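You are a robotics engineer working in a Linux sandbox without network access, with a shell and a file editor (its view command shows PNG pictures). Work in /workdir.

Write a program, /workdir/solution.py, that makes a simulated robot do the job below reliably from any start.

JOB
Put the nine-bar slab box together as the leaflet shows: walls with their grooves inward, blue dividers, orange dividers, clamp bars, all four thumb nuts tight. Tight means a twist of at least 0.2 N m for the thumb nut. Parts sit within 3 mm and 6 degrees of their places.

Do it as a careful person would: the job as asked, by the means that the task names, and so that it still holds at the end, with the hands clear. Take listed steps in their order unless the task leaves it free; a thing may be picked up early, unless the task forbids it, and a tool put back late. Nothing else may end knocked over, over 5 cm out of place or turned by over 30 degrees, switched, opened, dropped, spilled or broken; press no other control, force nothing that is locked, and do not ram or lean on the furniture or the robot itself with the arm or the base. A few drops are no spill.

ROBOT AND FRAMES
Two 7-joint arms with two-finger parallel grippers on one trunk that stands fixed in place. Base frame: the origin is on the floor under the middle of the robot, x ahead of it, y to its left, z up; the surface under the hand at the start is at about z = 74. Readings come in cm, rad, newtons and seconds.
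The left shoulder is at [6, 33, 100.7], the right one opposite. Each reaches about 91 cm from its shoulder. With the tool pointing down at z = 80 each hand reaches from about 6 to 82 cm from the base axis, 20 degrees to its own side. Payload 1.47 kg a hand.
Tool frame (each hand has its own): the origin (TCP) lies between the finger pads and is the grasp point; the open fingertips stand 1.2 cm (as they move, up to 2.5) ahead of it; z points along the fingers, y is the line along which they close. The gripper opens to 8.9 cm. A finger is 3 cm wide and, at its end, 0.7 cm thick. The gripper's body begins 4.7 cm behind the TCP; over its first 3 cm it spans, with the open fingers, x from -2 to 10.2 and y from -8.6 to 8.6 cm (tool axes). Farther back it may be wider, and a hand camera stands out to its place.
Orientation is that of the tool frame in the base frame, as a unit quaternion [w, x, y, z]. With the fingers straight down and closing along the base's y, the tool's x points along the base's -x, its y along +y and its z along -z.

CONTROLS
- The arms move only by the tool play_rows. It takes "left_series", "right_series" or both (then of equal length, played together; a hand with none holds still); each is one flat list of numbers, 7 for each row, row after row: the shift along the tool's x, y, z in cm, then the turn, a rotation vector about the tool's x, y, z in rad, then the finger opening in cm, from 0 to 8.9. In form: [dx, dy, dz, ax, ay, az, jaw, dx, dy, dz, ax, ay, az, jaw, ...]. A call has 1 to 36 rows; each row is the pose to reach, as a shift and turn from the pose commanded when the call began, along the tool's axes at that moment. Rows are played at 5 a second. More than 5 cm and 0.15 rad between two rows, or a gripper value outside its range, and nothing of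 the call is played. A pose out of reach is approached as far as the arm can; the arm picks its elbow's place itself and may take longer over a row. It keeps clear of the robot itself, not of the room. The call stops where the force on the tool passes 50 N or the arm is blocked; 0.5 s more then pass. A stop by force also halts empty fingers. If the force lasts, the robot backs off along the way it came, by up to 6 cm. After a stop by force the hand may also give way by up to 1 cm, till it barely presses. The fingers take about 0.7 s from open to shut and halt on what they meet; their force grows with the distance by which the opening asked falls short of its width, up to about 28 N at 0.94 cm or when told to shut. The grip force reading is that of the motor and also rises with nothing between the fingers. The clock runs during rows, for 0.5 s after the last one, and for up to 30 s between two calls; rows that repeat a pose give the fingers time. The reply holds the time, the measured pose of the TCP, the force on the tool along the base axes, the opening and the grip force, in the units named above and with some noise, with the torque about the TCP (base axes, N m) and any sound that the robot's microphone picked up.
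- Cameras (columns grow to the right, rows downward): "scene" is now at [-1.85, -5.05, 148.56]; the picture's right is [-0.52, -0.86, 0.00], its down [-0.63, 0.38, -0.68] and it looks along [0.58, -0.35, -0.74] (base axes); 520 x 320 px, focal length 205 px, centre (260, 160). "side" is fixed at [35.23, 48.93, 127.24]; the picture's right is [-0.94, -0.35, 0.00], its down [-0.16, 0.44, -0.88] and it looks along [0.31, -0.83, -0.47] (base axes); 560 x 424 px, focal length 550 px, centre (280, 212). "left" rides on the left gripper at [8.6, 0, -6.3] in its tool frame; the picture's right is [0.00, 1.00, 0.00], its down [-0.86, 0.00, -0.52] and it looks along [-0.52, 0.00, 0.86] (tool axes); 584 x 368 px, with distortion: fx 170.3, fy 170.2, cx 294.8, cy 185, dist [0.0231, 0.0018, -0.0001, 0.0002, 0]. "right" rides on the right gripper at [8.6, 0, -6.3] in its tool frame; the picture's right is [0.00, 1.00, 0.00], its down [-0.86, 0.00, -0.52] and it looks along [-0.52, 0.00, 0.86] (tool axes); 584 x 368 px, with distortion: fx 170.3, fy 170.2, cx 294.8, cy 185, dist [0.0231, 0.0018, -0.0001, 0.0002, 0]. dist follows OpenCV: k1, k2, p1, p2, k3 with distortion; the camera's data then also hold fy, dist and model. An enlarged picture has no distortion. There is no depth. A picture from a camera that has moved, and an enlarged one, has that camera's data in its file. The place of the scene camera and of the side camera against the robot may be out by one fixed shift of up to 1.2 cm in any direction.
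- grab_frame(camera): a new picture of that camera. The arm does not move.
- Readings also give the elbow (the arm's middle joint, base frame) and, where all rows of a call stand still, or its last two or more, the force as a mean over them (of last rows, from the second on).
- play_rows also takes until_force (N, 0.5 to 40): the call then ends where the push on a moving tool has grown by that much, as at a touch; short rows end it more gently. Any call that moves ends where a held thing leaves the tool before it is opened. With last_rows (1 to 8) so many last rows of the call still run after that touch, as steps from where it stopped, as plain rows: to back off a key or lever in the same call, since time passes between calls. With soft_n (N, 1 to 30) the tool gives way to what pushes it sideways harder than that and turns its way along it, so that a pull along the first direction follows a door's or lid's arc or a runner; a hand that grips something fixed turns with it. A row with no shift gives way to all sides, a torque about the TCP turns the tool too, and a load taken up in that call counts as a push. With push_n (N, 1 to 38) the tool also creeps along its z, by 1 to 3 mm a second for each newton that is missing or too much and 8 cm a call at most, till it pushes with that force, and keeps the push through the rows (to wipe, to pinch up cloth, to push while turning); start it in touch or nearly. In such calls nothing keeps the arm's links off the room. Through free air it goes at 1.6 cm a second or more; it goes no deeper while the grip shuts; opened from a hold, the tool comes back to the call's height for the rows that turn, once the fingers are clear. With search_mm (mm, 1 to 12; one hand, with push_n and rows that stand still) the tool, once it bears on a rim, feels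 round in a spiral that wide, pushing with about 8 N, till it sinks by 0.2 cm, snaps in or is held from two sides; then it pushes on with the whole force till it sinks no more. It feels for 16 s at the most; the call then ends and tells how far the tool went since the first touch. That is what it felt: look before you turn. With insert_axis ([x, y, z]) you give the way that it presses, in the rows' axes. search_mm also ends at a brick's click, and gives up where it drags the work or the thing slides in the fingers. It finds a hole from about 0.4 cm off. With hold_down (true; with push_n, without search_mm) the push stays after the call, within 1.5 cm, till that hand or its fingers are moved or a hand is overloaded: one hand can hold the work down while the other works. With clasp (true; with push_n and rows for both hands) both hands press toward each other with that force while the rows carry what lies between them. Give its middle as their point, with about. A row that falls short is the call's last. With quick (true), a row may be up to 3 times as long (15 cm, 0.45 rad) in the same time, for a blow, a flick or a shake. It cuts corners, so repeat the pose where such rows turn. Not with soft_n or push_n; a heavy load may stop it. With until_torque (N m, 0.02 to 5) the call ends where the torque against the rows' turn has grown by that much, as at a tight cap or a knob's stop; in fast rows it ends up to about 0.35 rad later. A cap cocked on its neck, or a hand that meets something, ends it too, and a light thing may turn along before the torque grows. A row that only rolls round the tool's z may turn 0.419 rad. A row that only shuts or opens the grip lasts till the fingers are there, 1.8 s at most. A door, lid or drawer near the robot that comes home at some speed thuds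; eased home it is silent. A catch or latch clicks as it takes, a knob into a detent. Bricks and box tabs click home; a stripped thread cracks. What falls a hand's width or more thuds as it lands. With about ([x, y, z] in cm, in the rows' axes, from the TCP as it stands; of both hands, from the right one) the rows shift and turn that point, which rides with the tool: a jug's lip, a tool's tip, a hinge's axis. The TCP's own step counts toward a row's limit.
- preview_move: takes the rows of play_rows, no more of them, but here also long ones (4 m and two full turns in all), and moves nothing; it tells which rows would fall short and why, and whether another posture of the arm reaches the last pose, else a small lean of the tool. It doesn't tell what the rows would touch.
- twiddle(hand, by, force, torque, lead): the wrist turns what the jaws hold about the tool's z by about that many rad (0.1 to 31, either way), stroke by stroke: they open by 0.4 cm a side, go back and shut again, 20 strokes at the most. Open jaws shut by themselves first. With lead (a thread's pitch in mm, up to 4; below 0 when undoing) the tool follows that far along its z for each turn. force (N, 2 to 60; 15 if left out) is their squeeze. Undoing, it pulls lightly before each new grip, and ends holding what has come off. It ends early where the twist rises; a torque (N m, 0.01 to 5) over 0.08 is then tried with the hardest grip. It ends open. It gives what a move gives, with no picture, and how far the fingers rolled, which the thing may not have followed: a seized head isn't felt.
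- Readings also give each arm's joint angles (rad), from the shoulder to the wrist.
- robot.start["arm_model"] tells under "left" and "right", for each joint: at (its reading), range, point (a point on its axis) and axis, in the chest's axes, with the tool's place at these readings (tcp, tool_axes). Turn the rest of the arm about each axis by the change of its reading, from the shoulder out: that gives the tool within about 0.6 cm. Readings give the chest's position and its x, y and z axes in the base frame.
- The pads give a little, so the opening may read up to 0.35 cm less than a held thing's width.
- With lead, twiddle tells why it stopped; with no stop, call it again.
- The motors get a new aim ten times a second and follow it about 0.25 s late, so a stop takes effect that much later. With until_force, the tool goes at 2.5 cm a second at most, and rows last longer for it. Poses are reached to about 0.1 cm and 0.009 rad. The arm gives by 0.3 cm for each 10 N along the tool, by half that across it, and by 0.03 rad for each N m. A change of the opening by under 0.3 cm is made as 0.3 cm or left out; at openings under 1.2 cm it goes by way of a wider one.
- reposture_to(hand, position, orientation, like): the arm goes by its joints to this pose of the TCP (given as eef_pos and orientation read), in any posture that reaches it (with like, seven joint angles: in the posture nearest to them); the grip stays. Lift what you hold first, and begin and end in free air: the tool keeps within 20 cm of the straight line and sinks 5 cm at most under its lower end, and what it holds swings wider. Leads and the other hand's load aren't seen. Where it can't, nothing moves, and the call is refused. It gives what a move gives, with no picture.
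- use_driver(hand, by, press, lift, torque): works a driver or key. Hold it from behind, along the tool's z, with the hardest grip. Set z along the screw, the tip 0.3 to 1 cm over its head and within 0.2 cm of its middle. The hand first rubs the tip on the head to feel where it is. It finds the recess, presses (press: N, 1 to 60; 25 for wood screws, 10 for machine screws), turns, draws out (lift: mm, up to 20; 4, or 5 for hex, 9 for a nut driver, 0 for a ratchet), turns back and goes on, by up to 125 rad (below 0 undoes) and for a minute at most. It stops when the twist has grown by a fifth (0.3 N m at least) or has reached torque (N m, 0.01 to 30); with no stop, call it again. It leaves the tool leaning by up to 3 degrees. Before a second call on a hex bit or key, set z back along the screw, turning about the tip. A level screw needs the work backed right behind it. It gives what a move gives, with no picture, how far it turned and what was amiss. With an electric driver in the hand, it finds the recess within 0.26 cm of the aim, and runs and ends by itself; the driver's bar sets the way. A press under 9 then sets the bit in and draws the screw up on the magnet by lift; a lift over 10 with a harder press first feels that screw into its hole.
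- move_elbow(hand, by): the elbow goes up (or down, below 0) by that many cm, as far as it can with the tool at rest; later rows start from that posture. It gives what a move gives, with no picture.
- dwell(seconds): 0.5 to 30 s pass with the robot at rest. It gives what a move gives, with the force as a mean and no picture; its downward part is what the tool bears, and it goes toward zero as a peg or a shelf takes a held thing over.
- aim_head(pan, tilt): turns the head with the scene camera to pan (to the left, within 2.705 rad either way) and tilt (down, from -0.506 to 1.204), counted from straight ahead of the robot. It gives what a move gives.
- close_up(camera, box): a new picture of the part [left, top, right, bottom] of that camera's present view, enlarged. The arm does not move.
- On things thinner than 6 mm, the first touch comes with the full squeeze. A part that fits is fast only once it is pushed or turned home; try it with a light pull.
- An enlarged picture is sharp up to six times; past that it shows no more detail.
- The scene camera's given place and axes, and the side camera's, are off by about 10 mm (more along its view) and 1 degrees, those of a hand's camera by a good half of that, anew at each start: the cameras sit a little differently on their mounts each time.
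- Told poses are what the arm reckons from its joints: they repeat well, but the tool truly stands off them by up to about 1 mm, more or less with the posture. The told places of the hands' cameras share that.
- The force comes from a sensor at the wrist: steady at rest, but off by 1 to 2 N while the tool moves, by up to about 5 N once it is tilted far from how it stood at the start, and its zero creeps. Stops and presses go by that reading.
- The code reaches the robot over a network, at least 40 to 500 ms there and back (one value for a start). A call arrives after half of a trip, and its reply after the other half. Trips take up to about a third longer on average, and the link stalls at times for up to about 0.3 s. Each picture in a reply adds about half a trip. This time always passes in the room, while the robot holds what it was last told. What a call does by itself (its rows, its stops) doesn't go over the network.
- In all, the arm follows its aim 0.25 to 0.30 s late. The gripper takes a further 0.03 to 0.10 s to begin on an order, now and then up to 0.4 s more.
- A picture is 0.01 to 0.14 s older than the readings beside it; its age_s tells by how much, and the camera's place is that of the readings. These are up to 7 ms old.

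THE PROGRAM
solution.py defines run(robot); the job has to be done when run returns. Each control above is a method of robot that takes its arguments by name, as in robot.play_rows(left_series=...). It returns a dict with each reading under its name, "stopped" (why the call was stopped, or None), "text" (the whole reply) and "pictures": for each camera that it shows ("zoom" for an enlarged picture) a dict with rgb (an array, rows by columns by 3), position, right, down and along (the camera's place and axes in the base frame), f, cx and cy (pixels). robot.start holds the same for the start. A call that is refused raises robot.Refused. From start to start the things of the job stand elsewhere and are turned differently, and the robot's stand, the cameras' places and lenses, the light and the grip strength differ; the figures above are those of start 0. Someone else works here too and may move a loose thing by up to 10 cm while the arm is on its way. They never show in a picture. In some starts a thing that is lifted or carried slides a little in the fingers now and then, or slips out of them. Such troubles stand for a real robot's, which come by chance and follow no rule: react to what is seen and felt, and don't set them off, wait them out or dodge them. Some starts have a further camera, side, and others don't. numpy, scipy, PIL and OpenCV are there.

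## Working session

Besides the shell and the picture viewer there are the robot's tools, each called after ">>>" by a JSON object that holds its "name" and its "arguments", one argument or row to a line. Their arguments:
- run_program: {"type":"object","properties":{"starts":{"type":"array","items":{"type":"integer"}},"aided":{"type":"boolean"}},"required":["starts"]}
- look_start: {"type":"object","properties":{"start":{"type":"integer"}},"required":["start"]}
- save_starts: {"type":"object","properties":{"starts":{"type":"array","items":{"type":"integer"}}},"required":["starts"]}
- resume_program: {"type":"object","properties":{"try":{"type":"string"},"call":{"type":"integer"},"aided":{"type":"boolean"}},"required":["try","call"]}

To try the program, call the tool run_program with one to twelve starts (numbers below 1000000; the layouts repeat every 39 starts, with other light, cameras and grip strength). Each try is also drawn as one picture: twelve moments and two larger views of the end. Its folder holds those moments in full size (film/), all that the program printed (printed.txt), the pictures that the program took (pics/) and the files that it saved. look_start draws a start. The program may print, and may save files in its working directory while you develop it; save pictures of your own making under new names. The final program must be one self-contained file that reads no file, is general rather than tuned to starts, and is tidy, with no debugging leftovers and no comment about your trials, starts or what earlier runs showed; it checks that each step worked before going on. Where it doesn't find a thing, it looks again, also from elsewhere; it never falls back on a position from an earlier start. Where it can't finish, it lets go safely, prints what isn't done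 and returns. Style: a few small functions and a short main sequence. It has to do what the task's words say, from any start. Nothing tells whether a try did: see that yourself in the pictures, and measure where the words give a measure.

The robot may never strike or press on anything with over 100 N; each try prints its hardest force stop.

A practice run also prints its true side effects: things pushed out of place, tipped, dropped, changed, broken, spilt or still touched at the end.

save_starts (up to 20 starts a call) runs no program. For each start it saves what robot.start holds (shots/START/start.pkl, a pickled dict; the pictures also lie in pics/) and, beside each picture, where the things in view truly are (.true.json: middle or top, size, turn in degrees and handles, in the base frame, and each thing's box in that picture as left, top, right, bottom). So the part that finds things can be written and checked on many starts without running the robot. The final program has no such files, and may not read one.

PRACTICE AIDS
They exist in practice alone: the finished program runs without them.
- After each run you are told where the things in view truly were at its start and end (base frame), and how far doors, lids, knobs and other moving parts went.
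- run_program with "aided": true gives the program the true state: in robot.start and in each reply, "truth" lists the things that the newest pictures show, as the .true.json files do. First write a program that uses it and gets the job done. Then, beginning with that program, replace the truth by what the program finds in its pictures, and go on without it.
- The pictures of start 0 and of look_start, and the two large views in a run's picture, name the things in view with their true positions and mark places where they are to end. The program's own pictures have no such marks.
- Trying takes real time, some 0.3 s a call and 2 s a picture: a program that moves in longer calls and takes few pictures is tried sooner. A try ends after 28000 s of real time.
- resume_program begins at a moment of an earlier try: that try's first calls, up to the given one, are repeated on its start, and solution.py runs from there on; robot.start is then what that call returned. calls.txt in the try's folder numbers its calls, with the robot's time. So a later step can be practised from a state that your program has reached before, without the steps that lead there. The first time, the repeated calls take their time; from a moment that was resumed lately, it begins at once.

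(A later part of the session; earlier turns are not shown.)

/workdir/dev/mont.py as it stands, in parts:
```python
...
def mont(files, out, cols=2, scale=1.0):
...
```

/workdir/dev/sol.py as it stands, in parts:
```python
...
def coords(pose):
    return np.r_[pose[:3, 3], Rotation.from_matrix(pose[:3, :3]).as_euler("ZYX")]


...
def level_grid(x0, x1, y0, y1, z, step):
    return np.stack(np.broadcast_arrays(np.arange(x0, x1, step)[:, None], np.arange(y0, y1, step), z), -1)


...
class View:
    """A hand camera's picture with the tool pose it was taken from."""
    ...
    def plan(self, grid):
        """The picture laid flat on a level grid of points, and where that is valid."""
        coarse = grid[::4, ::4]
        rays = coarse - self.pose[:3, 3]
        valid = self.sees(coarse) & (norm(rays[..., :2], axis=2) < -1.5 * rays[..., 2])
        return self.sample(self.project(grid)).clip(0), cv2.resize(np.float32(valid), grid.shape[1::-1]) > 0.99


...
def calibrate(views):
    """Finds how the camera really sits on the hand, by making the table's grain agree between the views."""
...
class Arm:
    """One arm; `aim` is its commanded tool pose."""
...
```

```bash
cd /workdir && cat dev/vt.py dev/t2.py dev/t5.py dev/t4.py dev/truths.py dev/data.py dev/mont.py && cat dev/base1.py
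```

```text
import numpy as np, cv2, data, pic, mont, v, time
from v import *
np.set_printoptions(precision=2,suppress=True,linewidth=200)
def view(x,mount): return View(pic.load(x['file']),x['tool'],x['gap'],mount)
def tthing(t):
    n=t['name'].replace('slab box ','')
    if n not in SHAPES: return None
    c=list(t['centre'])
    if n=='base': c[2]=74
    if 'divider' in n and abs(c[2]-77.1)<.01: c[2]=77.05
    if 'divider' in n and abs(c[2]-77.65)<.06: c[2]=77.65
    return Thing(n,frame(*c,np.radians(t['yaw'])))
def tthings(x): return [t for t in map(tthing,x['truth']) if t]
def overlay(vw,things,others=(),k=2,grip=False):
    im=cv2.resize(np.clip(vw.image,0,255).astype(np.uint8)[:,:,::-1],None,fx=k,fy=k,interpolation=cv2.INTER_CUBIC)
    st=np.concatenate([apply(t.pose,t.shape.strokes) for t in things]); m=st.mean(1); m=m[vw.sees(m,[*things,*others])]
    for p in (vw.project(m)+.5)*k-.5: cv2.circle(im,tuple(np.round(p*16).astype(int)),14,(0,255,0),-1,cv2.LINE_AA,4)
    if grip:
        Y,X=np.mgrid[:vw.image.shape[0],:vw.image.shape[1]]; P=apply(vw.pose,(np.stack([X,Y,X*0+1],-1).reshape(-1,3)@inv([[vw.focal[0],0,vw.centre[0]],[0,vw.focal[1],vw.centre[1]],[0,0,1]]).T)*50)
        s=vw.sees(P).reshape(X.shape).astype(np.uint8); c,_=cv2.findContours(cv2.resize(s,None,fx=k,fy=k),cv2.RETR_LIST,cv2.CHAIN_APPROX_NONE); cv2.drawContours(im,c,-1,(0,0,255))
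    return im
def calib(r,idx=range(10)):
    mount=np.eye(4); V=[view(r[i],mount) for i in idx]
    T=tthings(r[6]); b=[t for t in T if t.name=='base'][0]; p0=b.pose.copy(); O=[t for t in T if t is not b]
    q=fit(V,[b],(.5,.5,0,.03,0,0),O,(.6,.6,.6,.012,.012,.012)); q=fit(V,[b],(.2,.2,0,.03,0,0),O,(.2,.2,.2,.012,.012,.012))
    return mount,b,q,coords(inv(p0)@b.pose),V,O
if __name__=='__main__':
    for s in data.STARTS:
        r=data.run(f'008_start{s}'); t=time.time()
        for idx in (range(6),range(6,10)):
            mount,b,q,e,V,O=calib(r,idx); c=coords(mount); print(s,'q %.2f'%q,c[:3],np.degrees(c[3:]),'err',e[:2],'%.2f'%np.degrees(e[3]),end=' | ')
        print('%.1f'%(time.time()-t))
    mont.mont([overlay(w,[b],O,1.2,True) for w in V],'/tmp/m.png',2)
from vt import *
import pickle,sys,collections,copy
M=pickle.load(open('mounts.pkl','rb')); rng=np.random.default_rng(0)
for a in sys.argv[1:]: exec('v.'+a)
def err(a,b):
    e=coords(inv(b)@a); e[3:]=np.degrees(e[3:]); return e
PLACES=[('long wall',0,7.8,0,3.7),('long wall',0,-7.8,180,3.7),('short wall',9.9,0,-90,3.7),('short wall',-9.9,0,90,3.7),('blue divider',0,2.45,0,3.65),('blue divider',0,-2.45,0,3.65),('orange divider',3.15,0,90,3.65),('orange divider',-3.15,0,90,3.65),('clamp bar',0,8.5,0,6.7),('clamp bar',0,-8.5,0,6.7)]
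def box(T):
    b=[t for t in T if t.name=='base'][0]; out=[b]; used=[b]
    for n,x,y,a,z in PLACES:
        P=b.pose@frame(x,y,z,np.radians(a))
        for t in T:
            if t.name==n and norm(t.pose[:3,3]-P[:3,3])<0.4: out.append(Thing(n,P)); used.append(t)
    return out,[t for t in T if t not in used]
def shake(ts,s):
    d=ts[0].pose@frame(*(rng.normal(size=6)*s))@inv(ts[0].pose)
    for t in ts: t.pose=d@t.pose
if __name__=='__main__':
  R=collections.defaultdict(list)
  for s in (0,2,3,8,9,10,12,25,4,5,6):
    r=data.run(f'008_start{s}'); last=None
    for i,x in enumerate(r):
        tag,_,name=x['tag'].partition(' '); T=tthings(x)
        if tag not in('pre','held','hover','base','hoverzoom'): continue
        if tag=='hoverzoom' and name!='thumb nut': continue
        w=view(x,M[s].copy())
        c=[t for t in T if t.name==name]
        if c and (tag=='pre' or x['gap']>.15):
            t=min(c,key=lambda t:norm(t.pose[:3,3]-x['tool'][:3,3])); O=[o for o in T if o is not t]; p0=t.pose.copy()
            if tag=='pre': shake([t],(.2,.2,0,.01,0,0)); q=fit([w],[t],(.3,.3,0,.03*(name!='thumb nut'),0,0),O); pre=t.pose.copy(); R[tag,name].append((s,i,q,*err(t.pose,p0)))
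            elif tag=='held':
                h=coords(inv(x['tool'])@pre); h[1]=0; h[3]=np.round(h[3]/np.pi)*np.pi; t.pose=x['tool']@frame(*h); p1=t.pose.copy()
                q=fit([w],[t],(.1,.1,.03,.005,0,0),O); R[tag,name].append((s,i,q,*err(t.pose,p1))); inhand=inv(x['tool'])@t.pose
            else:
                t.pose=x['tool']@inhand; p1=t.pose.copy()
                q=fit([w],[t],(.05,.03,.3,.002,.02,0),O); R[tag,name].append((s,i,q,*err(t.pose,p1)))
                if 0: print('z',s,i,tag,name,err(t.pose,p1),p0[2,3]-p1[2,3])
        if tag in('base','hover') and any(t.name=='base' for t in T):
            B,O=box(T); p0=B[0].pose.copy()
            if tag=='base':
                shake(B,(.15,.15,0,.01,0,0)); q=fit([w],B,(.3,.3,0,.02,0,0),O); R['box',tag].append((s,i,q,*err(B[0].pose,p0))); last=B[0].pose.copy()
            elif last is not None:
                d=last@inv(p0)
                for t in B: t.pose=d@t.pose
                q=fit([w],B,(.1,.1,0,.005,0,0),O); R['box',name].append((s,i,q,*err(B[0].pose,last))); last=None
  for k in sorted(R):
    a=np.array(R[k]); w=np.argmax(abs(a[:,3:5]).max(1)); print('%-28s'%' '.join(k),len(a),'q %.2f %.2f'%(a[:,2].min(),np.median(a[:,2])),'med',np.median(a[:,3:8],0),'rms',np.sqrt((a[:,3:8]**2).mean(0)),'worst',a[w,:2].astype(int),a[w,3:5])
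from t2 import *
import warnings; warnings.simplefilter('ignore')
ims=[]
for s in (3,6,11):
    r=data.run(f'008_start{s}'); V=[view(r[i],M[s]) for i in range(6)]
    for z in (75.1,79.55):
        g=level_grid(25,92,-80,20,z,0.15)
        P=[w.plan(g) for w in V]
        m=np.nanmedian([np.where(ok[...,None],im,np.nan) for im,ok in P],0)
        ims.append(np.nan_to_num(m).clip(0,255).astype(np.uint8)[::-1,::-1,::-1])
mont.mont(ims,'/tmp/m.png',2)
from t2 import *
# mean ortho images of parts in the rack, top face and groove face, folded about the middle
acc=collections.defaultdict(lambda:[0,0])
for s in data.STARTS:
    r=data.run(f'008_start{s}')
    for i,x in enumerate(r):
        if x['tag'].split()[0] not in('calib','base','pre','at','after'): continue
        T=tthings(x); w=None
        for t in T:
            if t.name.split()[-1] not in('wall','divider') or abs(t.pose[0,3]-68.9)>.01 or abs(t.pose[2,3]-77.08)>.05: continue
            w=w or view(x,M[s]); eye=apply(inv(t.pose),w.pose[:3,3]); h=t.shape.blocks[0,2,1]; th=t.shape.blocks[:,1].max()
            for face in('top','side'):
                g=level_grid(-10.5,10.51,-.8,.81,h,0.02)
                if face=='side':
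                    if abs(eye[1])<3 or ('wall' in t.name and eye[1]>0): continue
                    g=np.stack([g[...,0],g[...,0]*0+th*np.sign(eye[1]),h-.6+g[...,1]],-1)
                elif abs(eye[1])>5: continue
                P=apply(t.pose,g); d=norm(P[:,40]-w.pose[:3,3],axis=1)
                ok=w.sees(P[:,40],[o for o in T if o is not t])&(d<22)&(w.project(P[:,40])[:,1]<300)&(abs(g[:,40,0]-eye[0])<eye[2])
                if not ok.any(): continue
                im=w.sample(w.project(P)); wt=(ok/d**3)[:,None,None]
                a=acc[t.name,face]; a[0]=a[0]+im*wt+(im*wt)[::-1]; a[1]=a[1]+wt+wt[::-1]
ims=[]
for k in sorted(acc):
    im=(acc[k][0]/(acc[k][1]+1e-12))[525:].transpose(1,0,2)[::-1]
    for nm,rows in ((('+y',slice(17,33)),('-y',slice(47,63))) if k[1]=='top' and 'wall' in k[0] else (('',slice(37,44) if k[1]=='top' else slice(50,80)),)):
        p=im[rows].mean(0); g=norm(np.gradient(p,axis=0),axis=1); pk=[(round(j*.02,2),round(float(g[j]),1)) for j in range(1,len(g)-1) if g[j]>g[j-1] and g[j]>=g[j+1] and g[j]>.25*g.max()]; print(k,nm,pk)
    if k[1]=='top':
        p=im[:,220:330].mean(1); g=norm(np.gradient(p,axis=0),axis=1); print('   y',[(round(.8-j*.02,2),round(float(g[j]),1)) for j in range(1,len(g)-1) if g[j]>g[j-1] and g[j]>=g[j+1] and g[j]>.25*g.max()])
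    im=cv2.resize(im.clip(0,255).astype(np.uint8)[:,:,::-1],None,fx=1.3,fy=1.3)
    for c in range(11): im[:5,int(c*65)]=(0,0,255)
    ims.append(im)
mont.mont(ims,'/tmp/m.png',2)
import json,glob,pickle
def load(s):
    out=[]
    for f in sorted(glob.glob(f'/workdir/shots/{s}/pics/*.true.json')):
        for t in json.load(open(f))['things']:
            if not any(o['name']==t['name'] and o['centre']==t['centre'] for o in out): out.append(t)
    return out
if __name__=='__main__':
  for s in range(40):
    T=load(s)
    d=pickle.load(open(f'/workdir/shots/{s}/start.pkl','rb'))
    print('==',s,list(d['pictures']),d['left_eef_pos'],d['right_eef_pos'],d['head pan, tilt'],d['chest position'])
    names=sorted(set(t['name'] for t in T))
    print('  ',' | '.join(n.replace('divider','d').replace('slab box ','')+' '+' '.join(f"({t['centre'][0]:.0f},{t['centre'][1]:.0f},{t.get('yaw'):.0f})" for t in T if t['name']==n) for n in names))
import json,glob,numpy as np, pic
from v import frame
NOMINAL=frame(8.6,0,-6.3,np.pi/2,0,np.radians(-31.16))
def run(name):
    d=f'/workdir/runs/{name}'
    rec=json.load(open(d+'/rec.json'))
    fs=sorted([f for f in glob.glob(d+'/pics/*.png') if '/000_' not in f],key=lambda f:int(f.split('/')[-1].split('_')[0]))
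    for r,f in zip(rec,fs): r['file']=f; r['tool']=np.array(r['tool'])
    rec=rec[:len(fs)]
    for r in rec:
        p=json.load(open(r['file'][:-3]+'json')); T=np.eye(4); T[:3]=np.transpose([p[k] for k in ('right','down','along','position')]); r['read']=r['tool']; r['tool']=T@np.linalg.inv(NOMINAL)
    off=np.median([(r['read']-r['tool'])[:3,3] for r in rec],0)
    for r in rec: r['tool'][:3,3]+=off
    return rec
STARTS=[0,2,3,4,5,6,8,9,10,11,12,25]
import sys, cv2, numpy as np
def mont(files, out, cols=2, scale=1.0):
    ims=[cv2.imread(f) if isinstance(f,str) else f for f in files]
    h=max(i.shape[0] for i in ims); w=max(i.shape[1] for i in ims)
    rows=(len(ims)+cols-1)//cols
    M=np.zeros((rows*h,cols*w,3),np.uint8)
    for k,i in enumerate(ims):
        M[(k//cols)*h:(k//cols)*h+i.shape[0],(k%cols)*w:(k%cols)*w+i.shape[1]]=i
    if scale!=1: M=cv2.resize(M,None,fx=scale,fy=scale,interpolation=cv2.INTER_CUBIC if scale>1 else cv2.INTER_AREA)
    cv2.imwrite(out,M)
if __name__=='__main__':
    mont(sys.argv[4:],sys.argv[1],int(sys.argv[2]),float(sys.argv[3]))
import numpy as np, pickle, time, sys, json
from scipy.spatial.transform import Rotation
np.set_printoptions(precision=2,suppress=True,linewidth=200)
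def wrap(a): return (a+np.pi)%(2*np.pi)-np.pi
def frame(x=0,y=0,z=0,yaw=0,pitch=0,roll=0):
    T=np.eye(4); T[:3,:3]=Rotation.from_euler('ZYX',[yaw,pitch,roll]).as_matrix(); T[:3,3]=x,y,z; return T
def tool(x,y,z,yaw,lean=0,roll=0): return frame(x,y,z,yaw,-lean,np.pi+roll)
inv=np.linalg.inv
T0=time.time()
class Arm:
    def __init__(s,robot,hand):
        s.robot,s.hand=robot,hand; s.reply=robot.start
        s.shoulder=np.array([6,33 if hand=='left' else -33,100.7]); s.aim=s.pose; s.jaw=8.9
    @property
    def pose(s):
        T=np.eye(4); T[:3,3]=s.reply[s.hand+'_eef_pos']; T[:3,:3]=Rotation.from_quat(s.reply[s.hand+'_orientation'],scalar_first=True).as_matrix(); return T
    @property
    def gap(s): return s.reply[s.hand+'_finger_gap']
    def coords(s,T):
        yaw,pitch,roll=Rotation.from_matrix(T[:3,:3]).as_euler('ZYX'); d=T[:3,3]-s.shoulder; az=np.arctan2(d[1],d[0])
        return np.r_[T[:3,3],az+wrap(yaw-az),-pitch,wrap(roll-np.pi)]
    def stretch(s,T):
        d=T[:3,3]-24.7*T[:3,2]-s.shoulder; a=d@T[:3,2]
        return np.hypot(np.linalg.norm(d-a*T[:3,2])-7.6,a)
    def log(s,tag):
        l=s.reply; h=s.hand; v=s.coords(s.pose)
        extra=[x for x in l['text'].split('\n') if not x.startswith(('left_','right_','chest','head','clock','right joints','left joints','stops so','hardest'))]
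        print(f"  {tag} t={l['clock']} rt={time.time()-T0:.0f} p={v[:3]} a={np.degrees(v[3:]).round(1)} e={v[:3]-s.aim[:3,3]} F={l[h+'_ft_force']} T={l[h+'_ft_torque']} gap={l[h+'_finger_gap']} gf={l[h+'_finger_force']}",*extra,flush=True)
    def play(s,rows,**kw):
        s.reply=s.robot.play_rows(**{s.hand+'_series':[float(v) for r in rows for v in r]},**kw); return s.reply['stopped']
    def move(s,*goals,jaw=None,step=4.5,**kw):
        if jaw is not None: s.jaw=jaw
        path=[s.coords(s.aim)]
        for g in goals:
            a,b=path[-1],s.coords(g)
            n=int(max(np.linalg.norm((b-a)[:3])/step,np.linalg.norm((b-a)[3:])/0.14))+1
            path+=list(np.linspace(a,b,n+1)[1:])
        path=[tool(*c) for c in path[1:]]
        for i in range(0,len(path),21):
            part=path[i:i+21]; rel=[inv(s.aim)@T for T in part]
            stop=s.play([[*T[:3,3],*Rotation.from_matrix(T[:3,:3]).as_rotvec(),s.jaw] for T in rel],**kw)
            if stop or 'out of reach' in s.reply['text']:
                if stop and "row's line" in stop:
                    d=part[-1][:3,3]-s.aim[:3,3]; d/=np.linalg.norm(d); s.aim=s.aim.copy(); s.aim[:3,3]+=d*(d@(s.pose-s.aim)[:3,3])
                else: s.aim=s.pose
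                s.log('move'); return stop or 'reach'
            s.aim=part[-1]
        s.log('move')
    def grip(s,jaw):
        s.jaw=jaw; s.play([[0]*6+[jaw]]); s.log('grip'); return s.gap
    def elbow(s):
        d=s.pose[:2,3]-s.shoulder[:2]; e=np.array(s.reply[s.hand+'_elbow'][:2])-s.shoulder[:2]
        off=(d[0]*e[1]-d[1]*e[0])/np.linalg.norm(d)
        if abs(off)>7: s.reply=s.robot.move_elbow(hand=s.hand,by=10); s.aim=s.pose; s.log(f'elbow {off:.1f}')
def up(T,z): T=T.copy(); T[2,3]=z; return T
def run(robot):
    R=Arm(robot,'right'); L=Arm(robot,'left'); rec=[]; rad=np.radians
    def snap(tag,box=None):
        r=robot.grab_frame(camera='right') if box is None else robot.close_up(camera='right',box=box)
        p=list(r['pictures'].values())[0]
        rec.append(dict(tag=tag,tool=R.pose.tolist(),truth=r['truth'],position=list(map(float,p['position'])),gap=R.gap)); json.dump(rec,open('rec.json','w'))
        return r['truth']
    def near(T,name,p):
        c=[t for t in T if t['name']==name]
        return min(c,key=lambda t:np.linalg.norm(np.array(t['centre'][:len(p)])-p)) if c else None
    def say(tag,t): print(tag,t and (t['name'],t['centre'],t['yaw'],t['tilt']),flush=True)
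    L.move(tool(35,50,108,rad(120)),jaw=0) if L.pose[1,3]>33 else L.move(tool(35,50,108,rad(-90)),jaw=0)
    R.move(tool(58,-33,104,rad(-90)),jaw=0); R.reply=robot.move_elbow(hand='right',by=10); R.aim=R.pose
    things=[]
    for x,y,psi in ((45,-45,-90),(66,-45,-90),(66,-22,-90),(45,-15,90),(66,-12,90),(66,-35,90)):
        R.move(tool(x,y,102,rad(psi))); R.elbow()
        for t in snap('survey'):
            if not any(o['name']==t['name'] and np.linalg.norm(np.subtract(o['centre'],t['centre']))<1 for o in things): things.append(t); say('seen',t)
    base=near(things,'slab box base',[70,-28]); bx,by=base['centre'][:2]
    for psi in (135,45,-45,-135):
        R.move(tool(bx-5,by,92,rad(psi))); snap('calib')
    goal=np.array([63.5,by])
    done=[]
    def fetch(t,psi0=None):
        name=t['name']
        for k in range(3):
            x,y,z=t['centre']
            if t['tilt']>20 and not (t['tilt']>160 and name in('thumb nut','clamp bar')): say('FALLEN',t); return None
            psi=rad(t['yaw']) if name!='thumb nut' else (np.arctan2(y+33,x-6) if np.hypot(x-6,y+33)>69 else rad(90))
            if abs(psi)>rad(90): psi=wrap(psi+np.pi)
            zz=z+{'thumb nut':2.05,'clamp bar':2.15}.get(name,1.7); op={'thumb nut':4.2,'clamp bar':3.8,'long wall':2.8,'short wall':2.8}.get(name,2.0)
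            lean=0
            while R.stretch(tool(x,y,88,psi,lean))>63.3 and lean<0.6: lean+=0.02
            if lean>0.05 and name=='thumb nut': say('FAR',t); return None
            G=tool(x,y,zz,psi,lean)
            R.move(up(R.aim,88),up(G,88),up(G,zz+6),jaw=op); R.elbow()
            t2=near(snap('pre '+name),name,t['centre'])
            if t2 is None or np.linalg.norm(np.subtract(t2['centre'],t['centre']))>0.3:
                say('MOVED',t); R.move(up(G,100)@frame(-8)); t=near([u for u in snap('again') if u['centre'][2]<77.4],name,t['centre']); say('  to',t); continue
            R.move(G,step=1,until_force=8); snap('at '+name); R.grip(0); snap('held '+name)
            stop=R.move(up(G,88),step=2)
            t2=near(snap('lifted '+name),name,R.pose[:3,3]); say('lifted',t2)
            if R.gap<0.15 or stop:
                print('LOST'); R.move(up(G,96)@frame(-8),jaw=op); t=near(snap('lost'),name,t['centre']); say('  now',t); continue
            return t,psi,lean,zz-z
    def carry(t,x,y,z,psi,depth,op,after=None):
        name=t['name']
        for k in range(3):
            print('== carry',name,t['centre'],'->',np.array([x,y,z]))
            f=fetch(t)
            if f is None: return False
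            t,psi0,lean,dz=f
            G=tool(x,y,z+dz,psi,lean)
            stop=R.move(up(G,88),up(G,z+dz+depth+0.8)); R.elbow()
            h=near(snap('hover '+name),name,R.pose[:3,3]); say('hover',h)
            if stop or R.gap<0.15:
                print('LOST'); p=R.pose[:3,3]; R.move(up(R.aim,96),jaw=op); t=near(snap('lost'),name,p); say('  now',t); continue
            snap('hoverzoom '+name,[149,20,441,204] if name!='thumb nut' else [222,108,368,200])
            e=np.array([x,y,z+depth+.8])-h['centre']+R.pose[:3,3]-R.aim[:3,3]
            if np.linalg.norm(e)>0.2: print('SLID',e); G[:3,3]+=e; R.move(up(G,G[2,3]+depth+.8))
            R.move(up(G,G[2,3]-0.15),step=0.5,until_force=8)
            t=near(snap('down '+name),name,R.pose[:3,3]); say('down',t)
            if t['centre'][2]>z+0.3 or t['tilt']>3: print('JAM')
            if after: after(G)
            R.grip(op); R.move(up(R.aim,88)); t=near(snap('after '+name),name,R.pose[:2,3]); say('after',t); return t
    loose=[t for t in things if t['name'] in('clamp bar','thumb nut')]
    def pts(t):
        n=11.7 if t['name']=='clamp bar' else 0; a=rad(t['yaw']); return np.array(t['centre'][:2])+np.linspace(-n,n,13)[:,None]*[np.cos(a),np.sin(a)]
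    for i,t in enumerate(loose):
        P=pts(t)
        if np.any((P[:,0]>goal[0]-9.6-4)&(P[:,0]<bx)&(abs(P[:,1]-by)<15)):
            O=np.vstack([pts(o) for o in loose if o is not t]); best=None
            for x in range(31,48):
                for y in range(-62,-4):
                    Q=pts(dict(t,centre=[x,y],yaw=90)); d=np.linalg.norm(Q[:,None]-O,axis=2).min()
                    c=np.hypot(x-t['centre'][0],y-t['centre'][1])+20*max(0,6-d)
                    if best is None or c<best[0]: best=(c,x,y)
            a=wrap(rad(t['yaw'])*2)/2
            loose[i]=carry(t,best[1],best[2],t['centre'][2],rad(90)*(1 if a>0 or t['name']=='thumb nut' else -1),0.5,4) or t
    def B():
        nonlocal base
        R.move(up(R.aim,90),tool(base['centre'][0]-4,base['centre'][1],92,R.coords(R.aim)[3]))
        base=near(snap('base'),'slab box base',[70,-28]); say('base',base); return frame(*base['centre'][:2],0,rad(base['yaw']%180))
    def drag(G):
        R.move(tool(goal[0]-7.8,goal[1],G[2,3],rad(90)),step=0.7)
    for name,sy,u,v,a,op in (('long wall',1,0,7.8,0,2.6),('long wall',-1,0,-7.8,0,2.6),('short wall',-1,-9.9,0,-90,2.6),('short wall',1,9.9,0,-90,2.6),
                         ('blue divider',1,0,2.45,0,1.6),('blue divider',-1,0,-2.45,0,1.6),('orange divider',-1,-3.15,0,-90,1.6),('orange divider',1,3.15,0,-90,1.6)):
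        T=B()@frame(u,v,0,rad(a))
        carry(near(things,name,[69,by+25*sy]),T[0,3],T[1,3],77.7 if 'wall' in name else 77.65,np.arctan2(T[1,0],T[0,0]),5,op,drag if (name,sy)==('long wall',1) else None)
    for t,v in zip([t for t in loose if t['name']=='clamp bar'],(-8.5,8.5)):
        T=B()@frame(0,v); carry(t,T[0,3],T[1,3],80.7,np.arctan2(T[1,0],T[0,0]),2,3.6)
    for t,(u,v) in zip([t for t in loose if t['name']=='thumb nut'],((10.6,-8.5),(-10.6,-8.5),(10.6,8.5),(-10.6,8.5))):
        T=B()@frame(u,v); carry(t,T[0,3],T[1,3],82.4,rad(90),0.4,3.8,lambda G:R.move(R.aim@frame(yaw=1.5)))
    B()
    for t in snap('end'): say('end',t)
```

View /workdir/start0/pics/000_side.png

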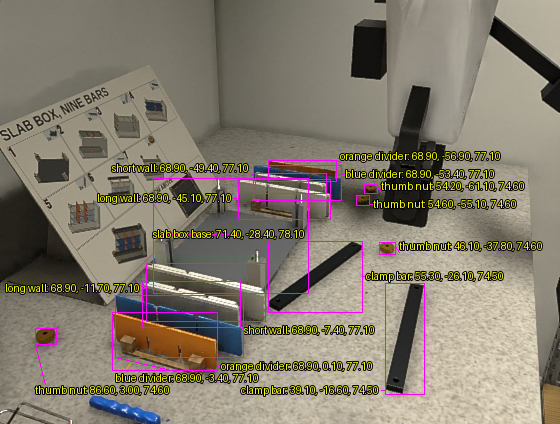

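```bash
cd /workdir/dev && cat > d.py <<'EOF'
"""dev: load survey data from a spied run"""
import numpy as np, cv2, spy, mont, time, pickle, os, sol, warnings
from sol import *
warnings.simplefilter('ignore')
np.set_printoptions(precision=2,suppress=True,linewidth=200)
class Fake:
    def __init__(s,start): s.start=start
def load(d,limit=999):
    L=spy.load(d); R=Arm(Fake(L[0][2]),'right',0.42); V=[]
    for name,kw,r in L[1:]:
        if 'right_eef_pos' in r: R.reply=r
        if name in('grab_frame','close_up') and kw['camera']=='right' and len(V)<limit:
            p=dict(list(r['pictures'].values())[0]); p['rgb']=cv2.imread(p['file'])[:,:,::-1]
            v=View(p,R.pose,R.gap,R.mount); v.truth=r.get('truth',[]); v.file=p['file']; V.append(v)
    f=f'/workdir/runs/{d}/mount.npy'
    if os.path.exists(f): R.mount[:]=np.load(f)
    else:
        t=time.time(); m=R.mount.copy(); calibrate(V[:8]); np.save(f,R.mount); c=coords(inv(m)@R.mount); print(d,'calib %.1fs'%(time.time()-t),c[:3],np.degrees(c[3:]))
    return V
EOF
cat > t6.py <<'EOF'
from d import *
ims=[]
for s in (0,1,25,27):
    V=load(f'012_start{s}')[:8]
    g=level_grid(22,95,-82,22,75.1,0.15)
    P=[w.plan(g) for w in V]
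    m=np.nanmedian([np.where(ok[...,None],im,np.nan) for im,ok in P],0)
    ims.append(np.nan_to_num(m).clip(0,255).astype(np.uint8)[::-1,::-1,::-1])
mont.mont(ims,'/tmp/m.png',2)
mont.mont([w.image[:,:,::-1].astype(np.uint8) for w in V],'/tmp/m2.png',2)
EOF
python t6.py
```

```text
012_start0 calib 3.0s [ 0.13  0.13 -0.87] [-0.53 -0.52 -0.33]
012_start1 calib 3.0s [-0.51 -0.24 -0.4 ] [0.32 0.56 0.06]
012_start25 calib 3.1s [ 0.25 -0.19 -1.39] [-0.44  0.29  0.24]
012_start27 calib 3.0s [-0.12 -0.1   0.24] [-0.35 -0.11  0.22]
```

View /tmp/m.png

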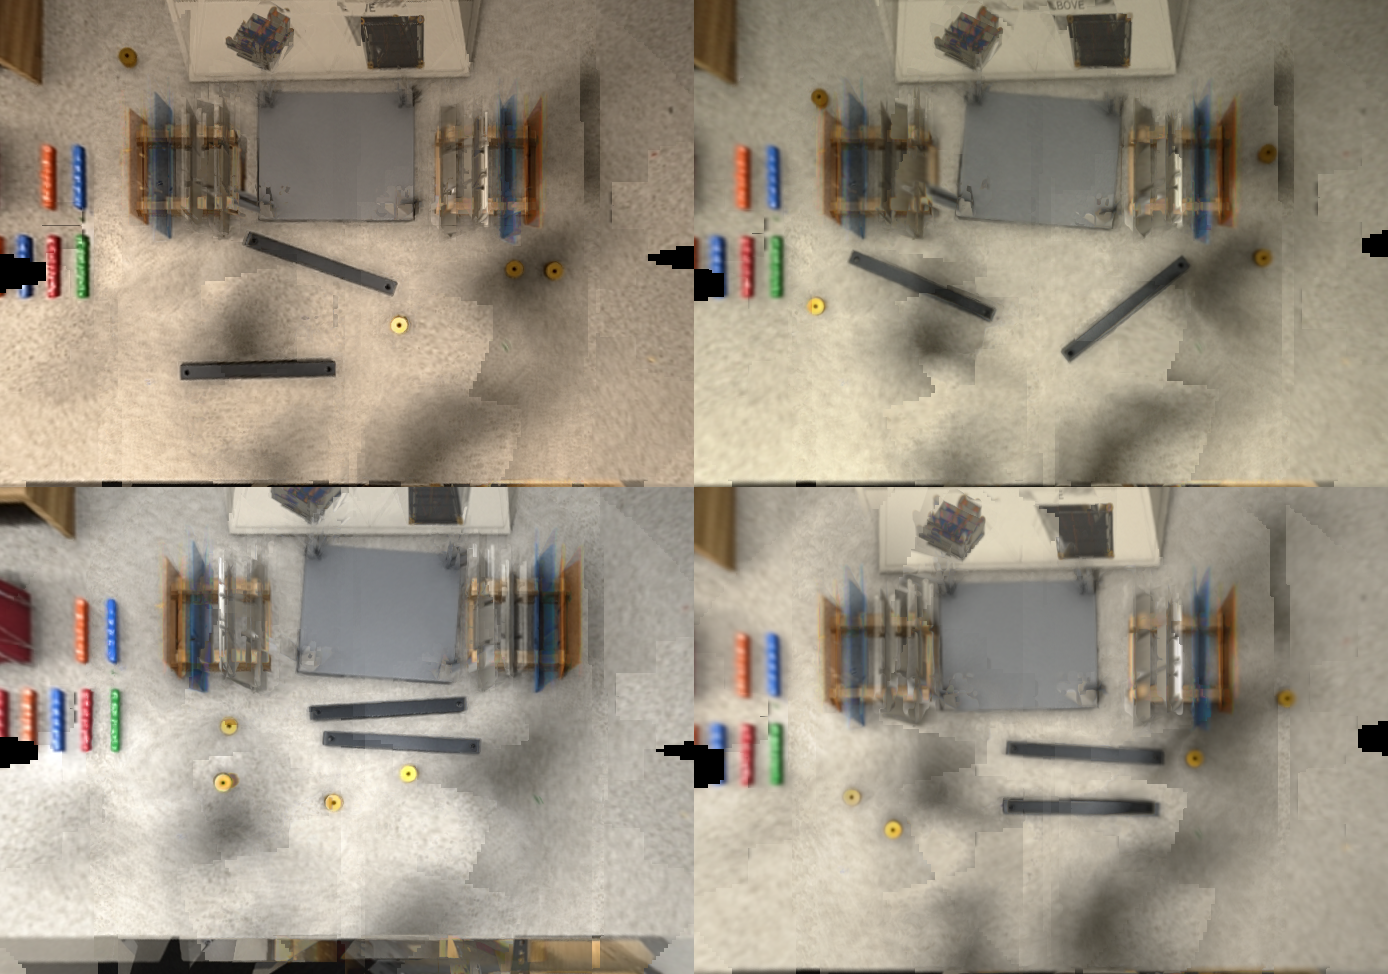

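View /tmp/m2.png

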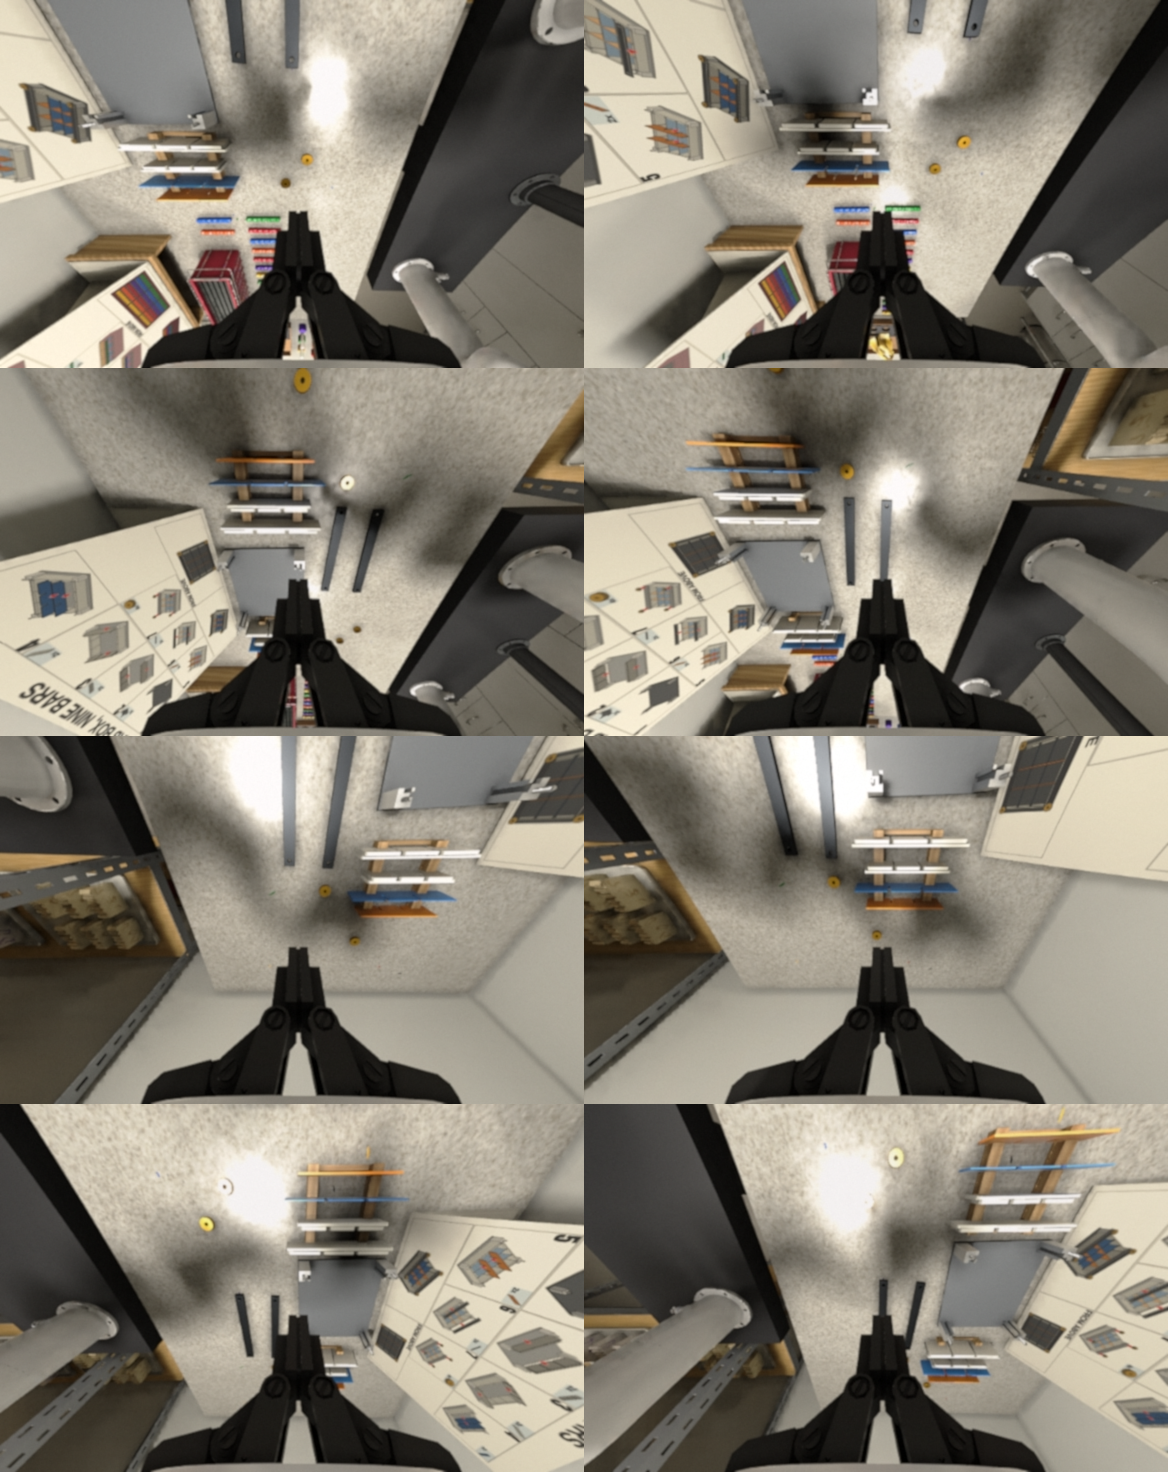

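```bash
cd /workdir && grep -h -i "twiddle" runs/00[3-7]*/calls.txt | cut -c1-260 | head; grep -h -i -E "rolled|twist" runs/00[3-7]*/printed.txt | cut -c1-520 | head -12; python - <<'EOF'
import pickle
d=pickle.load(open('shots/0/start.pkl','rb')); print(d['arm_model']['right']['range'], d['arm_model']['left']['range'])
EOF
sed -n '28,48p' runs/012_start0/log.txt | cut -c1-200
```

```text
57 109.8 s twiddle
59 170.8 s twiddle
61 231.5 s twiddle
63 302.9 s twiddle
65 365.0 s twiddle
67 446.1 s twiddle
69 508.4 s twiddle
108 217.5 s twiddle
tw t=109.8 rt=97 p=[ 62.86 -39.03  84.28] a=[-180.11   -0.11   -0.23] F=[0.4, 0.0, 0.4] T=[-0.01, 0.05, 0.01] gap=3.85 gf=0.0 q=[0.26, 0.511, -0.424, 1.77, 0.262, 0.915, 2.866] stop=None ['fingers rolled: 6.283', 'strokes: 3']
['stopped', 'text', 'clock', 'left_eef_pos', 'left_orientation', 'left_ft_force', 'left_mean force', 'left_ft_torque', 'left_finger_gap', 'left_finger_force', 'left_joint angles', 'left_elbow', 'right_eef_pos', 'right_orientation', 'right_ft_force', 'right_mean force', 'right_ft_torque', 'right_finger_gap', 'right_finger_force', 'right_joint angles', 'right_elbow', 'chest position', 'chest axes', 'head pan, tilt', 'fingers rolled', 'strokes', 'truth', 'pictures']
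tw t=170.8 rt=162 p=[ 62.7  -39.1   84.07] a=[169.79  -0.58   0.06] F=[0.5, -0.2, 0.2] T=[0.02, 0.07, 0.01] gap=3.85 gf=0.1 q=[0.38, 0.538, -0.564, 1.784, 0.353, 0.911, 2.983] stop=None ['fingers rolled: 15.882', 'strokes: 6']
['stopped', 'text', 'clock', 'left_eef_pos', 'left_orientation', 'left_ft_force', 'left_mean force', 'left_ft_torque', 'left_finger_gap', 'left_finger_force', 'left_joint angles', 'left_elbow', 'right_eef_pos', 'right_orientation', 'right_ft_force', 'right_mean force', 'right_ft_torque', 'right_finger_gap', 'right_finger_force', 'right_joint angles', 'right_elbow', 'chest position', 'chest axes', 'head pan, tilt', 'fingers rolled', 'strokes', 'truth', 'pictures']
tw t=231.5 rt=223 p=[ 62.67 -39.09  83.71] a=[168.87  -0.28   0.55] F=[0.5, 0.0, 0.2] T=[-0.02, 0.08, 0.01] gap=3.88 gf=0.0 q=[0.412, 0.557, -0.6, 1.78, 0.372, 0.916, 2.991] stop=None ['fingers rolled: 15.708', 'strokes: 6']
['stopped', 'text', 'clock', 'left_eef_pos', 'left_orientation', 'left_ft_force', 'left_mean force', 'left_ft_torque', 'left_finger_gap', 'left_finger_force', 'left_joint angles', 'left_elbow', 'right_eef_pos', 'right_orientation', 'right_ft_force', 'right_mean force', 'right_ft_torque', 'right_finger_gap', 'right_finger_force', 'right_joint angles', 'right_elbow', 'chest position', 'chest axes', 'head pan, tilt', 'fingers rolled', 'strokes', 'truth', 'pictures']
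tw t=302.9 rt=305 p=[ 62.57 -38.97  83.38] a=[-146.9     0.9     0.21] F=[0.6, 0.0, 0.2] T=[-0.02, 0.1, 0.01] gap=3.92 gf=0.1 q=[0.305, 0.534, -0.469, 1.775, 0.279, 0.911, 2.281] stop=None ['fingers rolled: 8.674', 'strokes: 8']
['stopped', 'text', 'clock', 'left_eef_pos', 'left_orientation', 'left_ft_force', 'left_mean force', 'left_ft_torque', 'left_finger_gap', 'left_finger_force', 'left_joint angles', 'left_elbow', 'right_eef_pos', 'right_orientation', 'right_ft_force', 'right_mean force', 'right_ft_torque', 'right_finger_gap', 'right_finger_force', 'right_joint angles', 'right_elbow', 'chest position', 'chest axes', 'head pan, tilt', 'fingers rolled', 'strokes', 'truth', 'pictures']
tw t=365.0 rt=367 p=[ 62.4  -38.82  83.21] a=[30.38 -0.58  0.04] F=[0.5, 0.2, 0.1] T=[-0.05, 0.08, 0.01] gap=3.8 gf=0.1 q=[-0.164, 0.48, 0.073, 1.798, -0.052, 0.874, -0.597] stop=None ['fingers rolled: 7.365', 'strokes: 7']
['stopped', 'text', 'clock', 'left_eef_pos', 'left_orientation', 'left_ft_force', 'left_mean force', 'left_ft_torque', 'left_finger_gap', 'left_finger_force', 'left_joint angles', 'left_elbow', 'right_eef_pos', 'right_orientation', 'right_ft_force', 'right_mean force', 'right_ft_torque', 'right_finger_gap', 'right_finger_force', 'right_joint angles', 'right_elbow', 'chest position', 'chest axes', 'head pan, tilt', 'fingers rolled', 'strokes', 'truth', 'pictures']
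tw t=446.1 rt=452 p=[ 61.91 -38.67  82.9 ] a=[-118.25    0.55   -0.2 ] F=[0.2, -0.1, 0.4] T=[0.0, 0.03, 0.0] gap=3.8 gf=0.0 q=[0.239, 0.503, -0.382, 1.817, 0.225, 0.873, 1.817] stop=None ['fingers rolled: 15.184', 'strokes: 9']
['stopped', 'text', 'clock', 'left_eef_pos', 'left_orientation', 'left_ft_force', 'left_mean force', 'left_ft_torque', 'left_finger_gap', 'left_finger_force', 'left_joint angles', 'left_elbow', 'right_eef_pos', 'right_orientation', 'right_ft_force', 'right_mean force', 'right_ft_torque', 'right_finger_gap', 'right_finger_force', 'right_joint angles', 'right_elbow', 'chest position', 'chest axes', 'head pan, tilt', 'fingers rolled', 'strokes', 'truth', 'pictures']
[[-3.05433, 3.05433], [-2.02458, 2.05949], [-3.05433, 3.05433], [-0.05236, 3.15905], [-3.05433, 3.05433], [-1.65806, 3.10669], [-3.05433, 3.05433]] [[-3.05433, 3.05433], [-2.02458, 2.05949], [-3.05433, 3.05433], [-0.05236, 3.15905], [-3.05433, 3.05433], [-1.65806, 3.10669], [-3.05433, 3.05433]]
28 repos t=47.2 p=[65.39,-25.35,92.94] a=90.2,-0.1,0.1 F=[0.4,0.1,0.3] T=[-0.02,0.04,0.01] g=0.0  rt=35
29 dwell t=48.5 p=[65.41,-25.39,92.93] a=90.1,-0.2,0.0 F=[0.2,0.1,0.2] T=[-0.02,0.03,0.01] g=0.0  rt=36
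30 grab_frame rt=37
31 repos t=51.6 p=[70.39,-28.39,93.01] a=-0.1,11.4,0.1 F=[0.1,0.3,0.2] T=[-0.06,0.0,-0.01] g=0.0  rt=39
32 dwell t=52.9 p=[70.39,-28.39,93.03] a=0.0,11.4,0.0 F=[0.3,0.2,0.2] T=[-0.05,0.03,-0.01] g=0.0  rt=40
33 grab_frame rt=41
34 repos t=55.4 p=[67.9,-15.83,89.6] a=-0.0,11.5,0.1 F=[0.3,0.2,0.3] T=[-0.04,0.04,0.0] g=0.0  rt=42
35 dwell t=56.7 p=[67.9,-15.82,89.59] a=0.0,11.4,0.0 F=[0.1,-0.1,0.2] T=[0.0,0.01,0.0] g=0.0  rt=43
36 grab_frame rt=44
37 repos t=58.3 p=[67.96,-7.83,89.56] a=0.0,11.4,0.0 F=[0.0,0.1,0.2] T=[-0.03,-0.01,0.0] g=0.0  rt=45
38 dwell t=59.6 p=[67.9,-7.83,89.57] a=-0.0,11.4,0.1 F=[0.4,0.0,0.2] T=[-0.02,0.06,0.0] g=0.0  rt=46
39 grab_frame rt=47
40 repos t=62.0 p=[67.94,-3.92,89.53] a=-0.0,11.4,0.1 F=[0.1,0.0,0.4] T=[-0.02,0.01,0.01] g=0.0  rt=48
41 dwell t=63.2 p=[67.95,-3.92,89.53] a=-0.0,11.4,0.1 F=[0.2,0.0,0.2] T=[-0.03,0.01,0.0] g=0.0  rt=49
42 grab_frame rt=50
43 repos t=65.0 p=[67.9,4.04,89.5] a=0.0,11.4,0.0 F=[0.1,0.1,0.1] T=[-0.03,0.01,0.0] g=0.0  rt=51
44 dwell t=66.3 p=[67.94,4.08,89.52] a=-0.0,11.4,0.1 F=[0.2,0.0,0.4] T=[-0.02,0.02,0.0] g=0.0  rt=52
45 grab_frame rt=53
46 repos t=69.3 p=[67.94,-26.65,89.49] a=0.8,11.5,-0.1 F=[0.1,0.1,0.5] T=[-0.03,0.02,0.0] g=0.0  rt=55
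47 repos t=71.0 p=[67.91,-57.32,89.45] a=-0.1,11.5,0.0 F=[0.1,0.0,0.3] T=[0.0,0.01,-0.01] g=0.0  rt=56
48 dwell t=72.3 p=[67.92,-57.32,89.49] a=-0.1,11.5,0.1 F=[0.4,0.1,0.4] T=[-0.04,0.05,0.0] g=0.0  rt=57
```

```bash
cd /workdir/dev && cat > t6.py <<'EOF'
from d import *
V=load('012_start1')
mont.mont([w.image[:,:,::-1].astype(np.uint8) for w in [V[i] for i in (8,9,10,11,12,15)]],'/tmp/m2.png',2)
ims=[]
for s in (0,1,25,27):
    V=load(f'012_start{s}')[:8]
    g=level_grid(52,90,-72,12,79.55,0.15)
    P=[w.plan(g) for w in V]
    m=np.nanmedian([np.where(ok[...,None],im,np.nan) for im,ok in P],0)
    ims.append(np.nan_to_num(m).clip(0,255).astype(np.uint8)[::-1,::-1,::-1])
mont.mont(ims,'/tmp/m.png',2)
EOF
python t6.py
```

```text
(no output)
```

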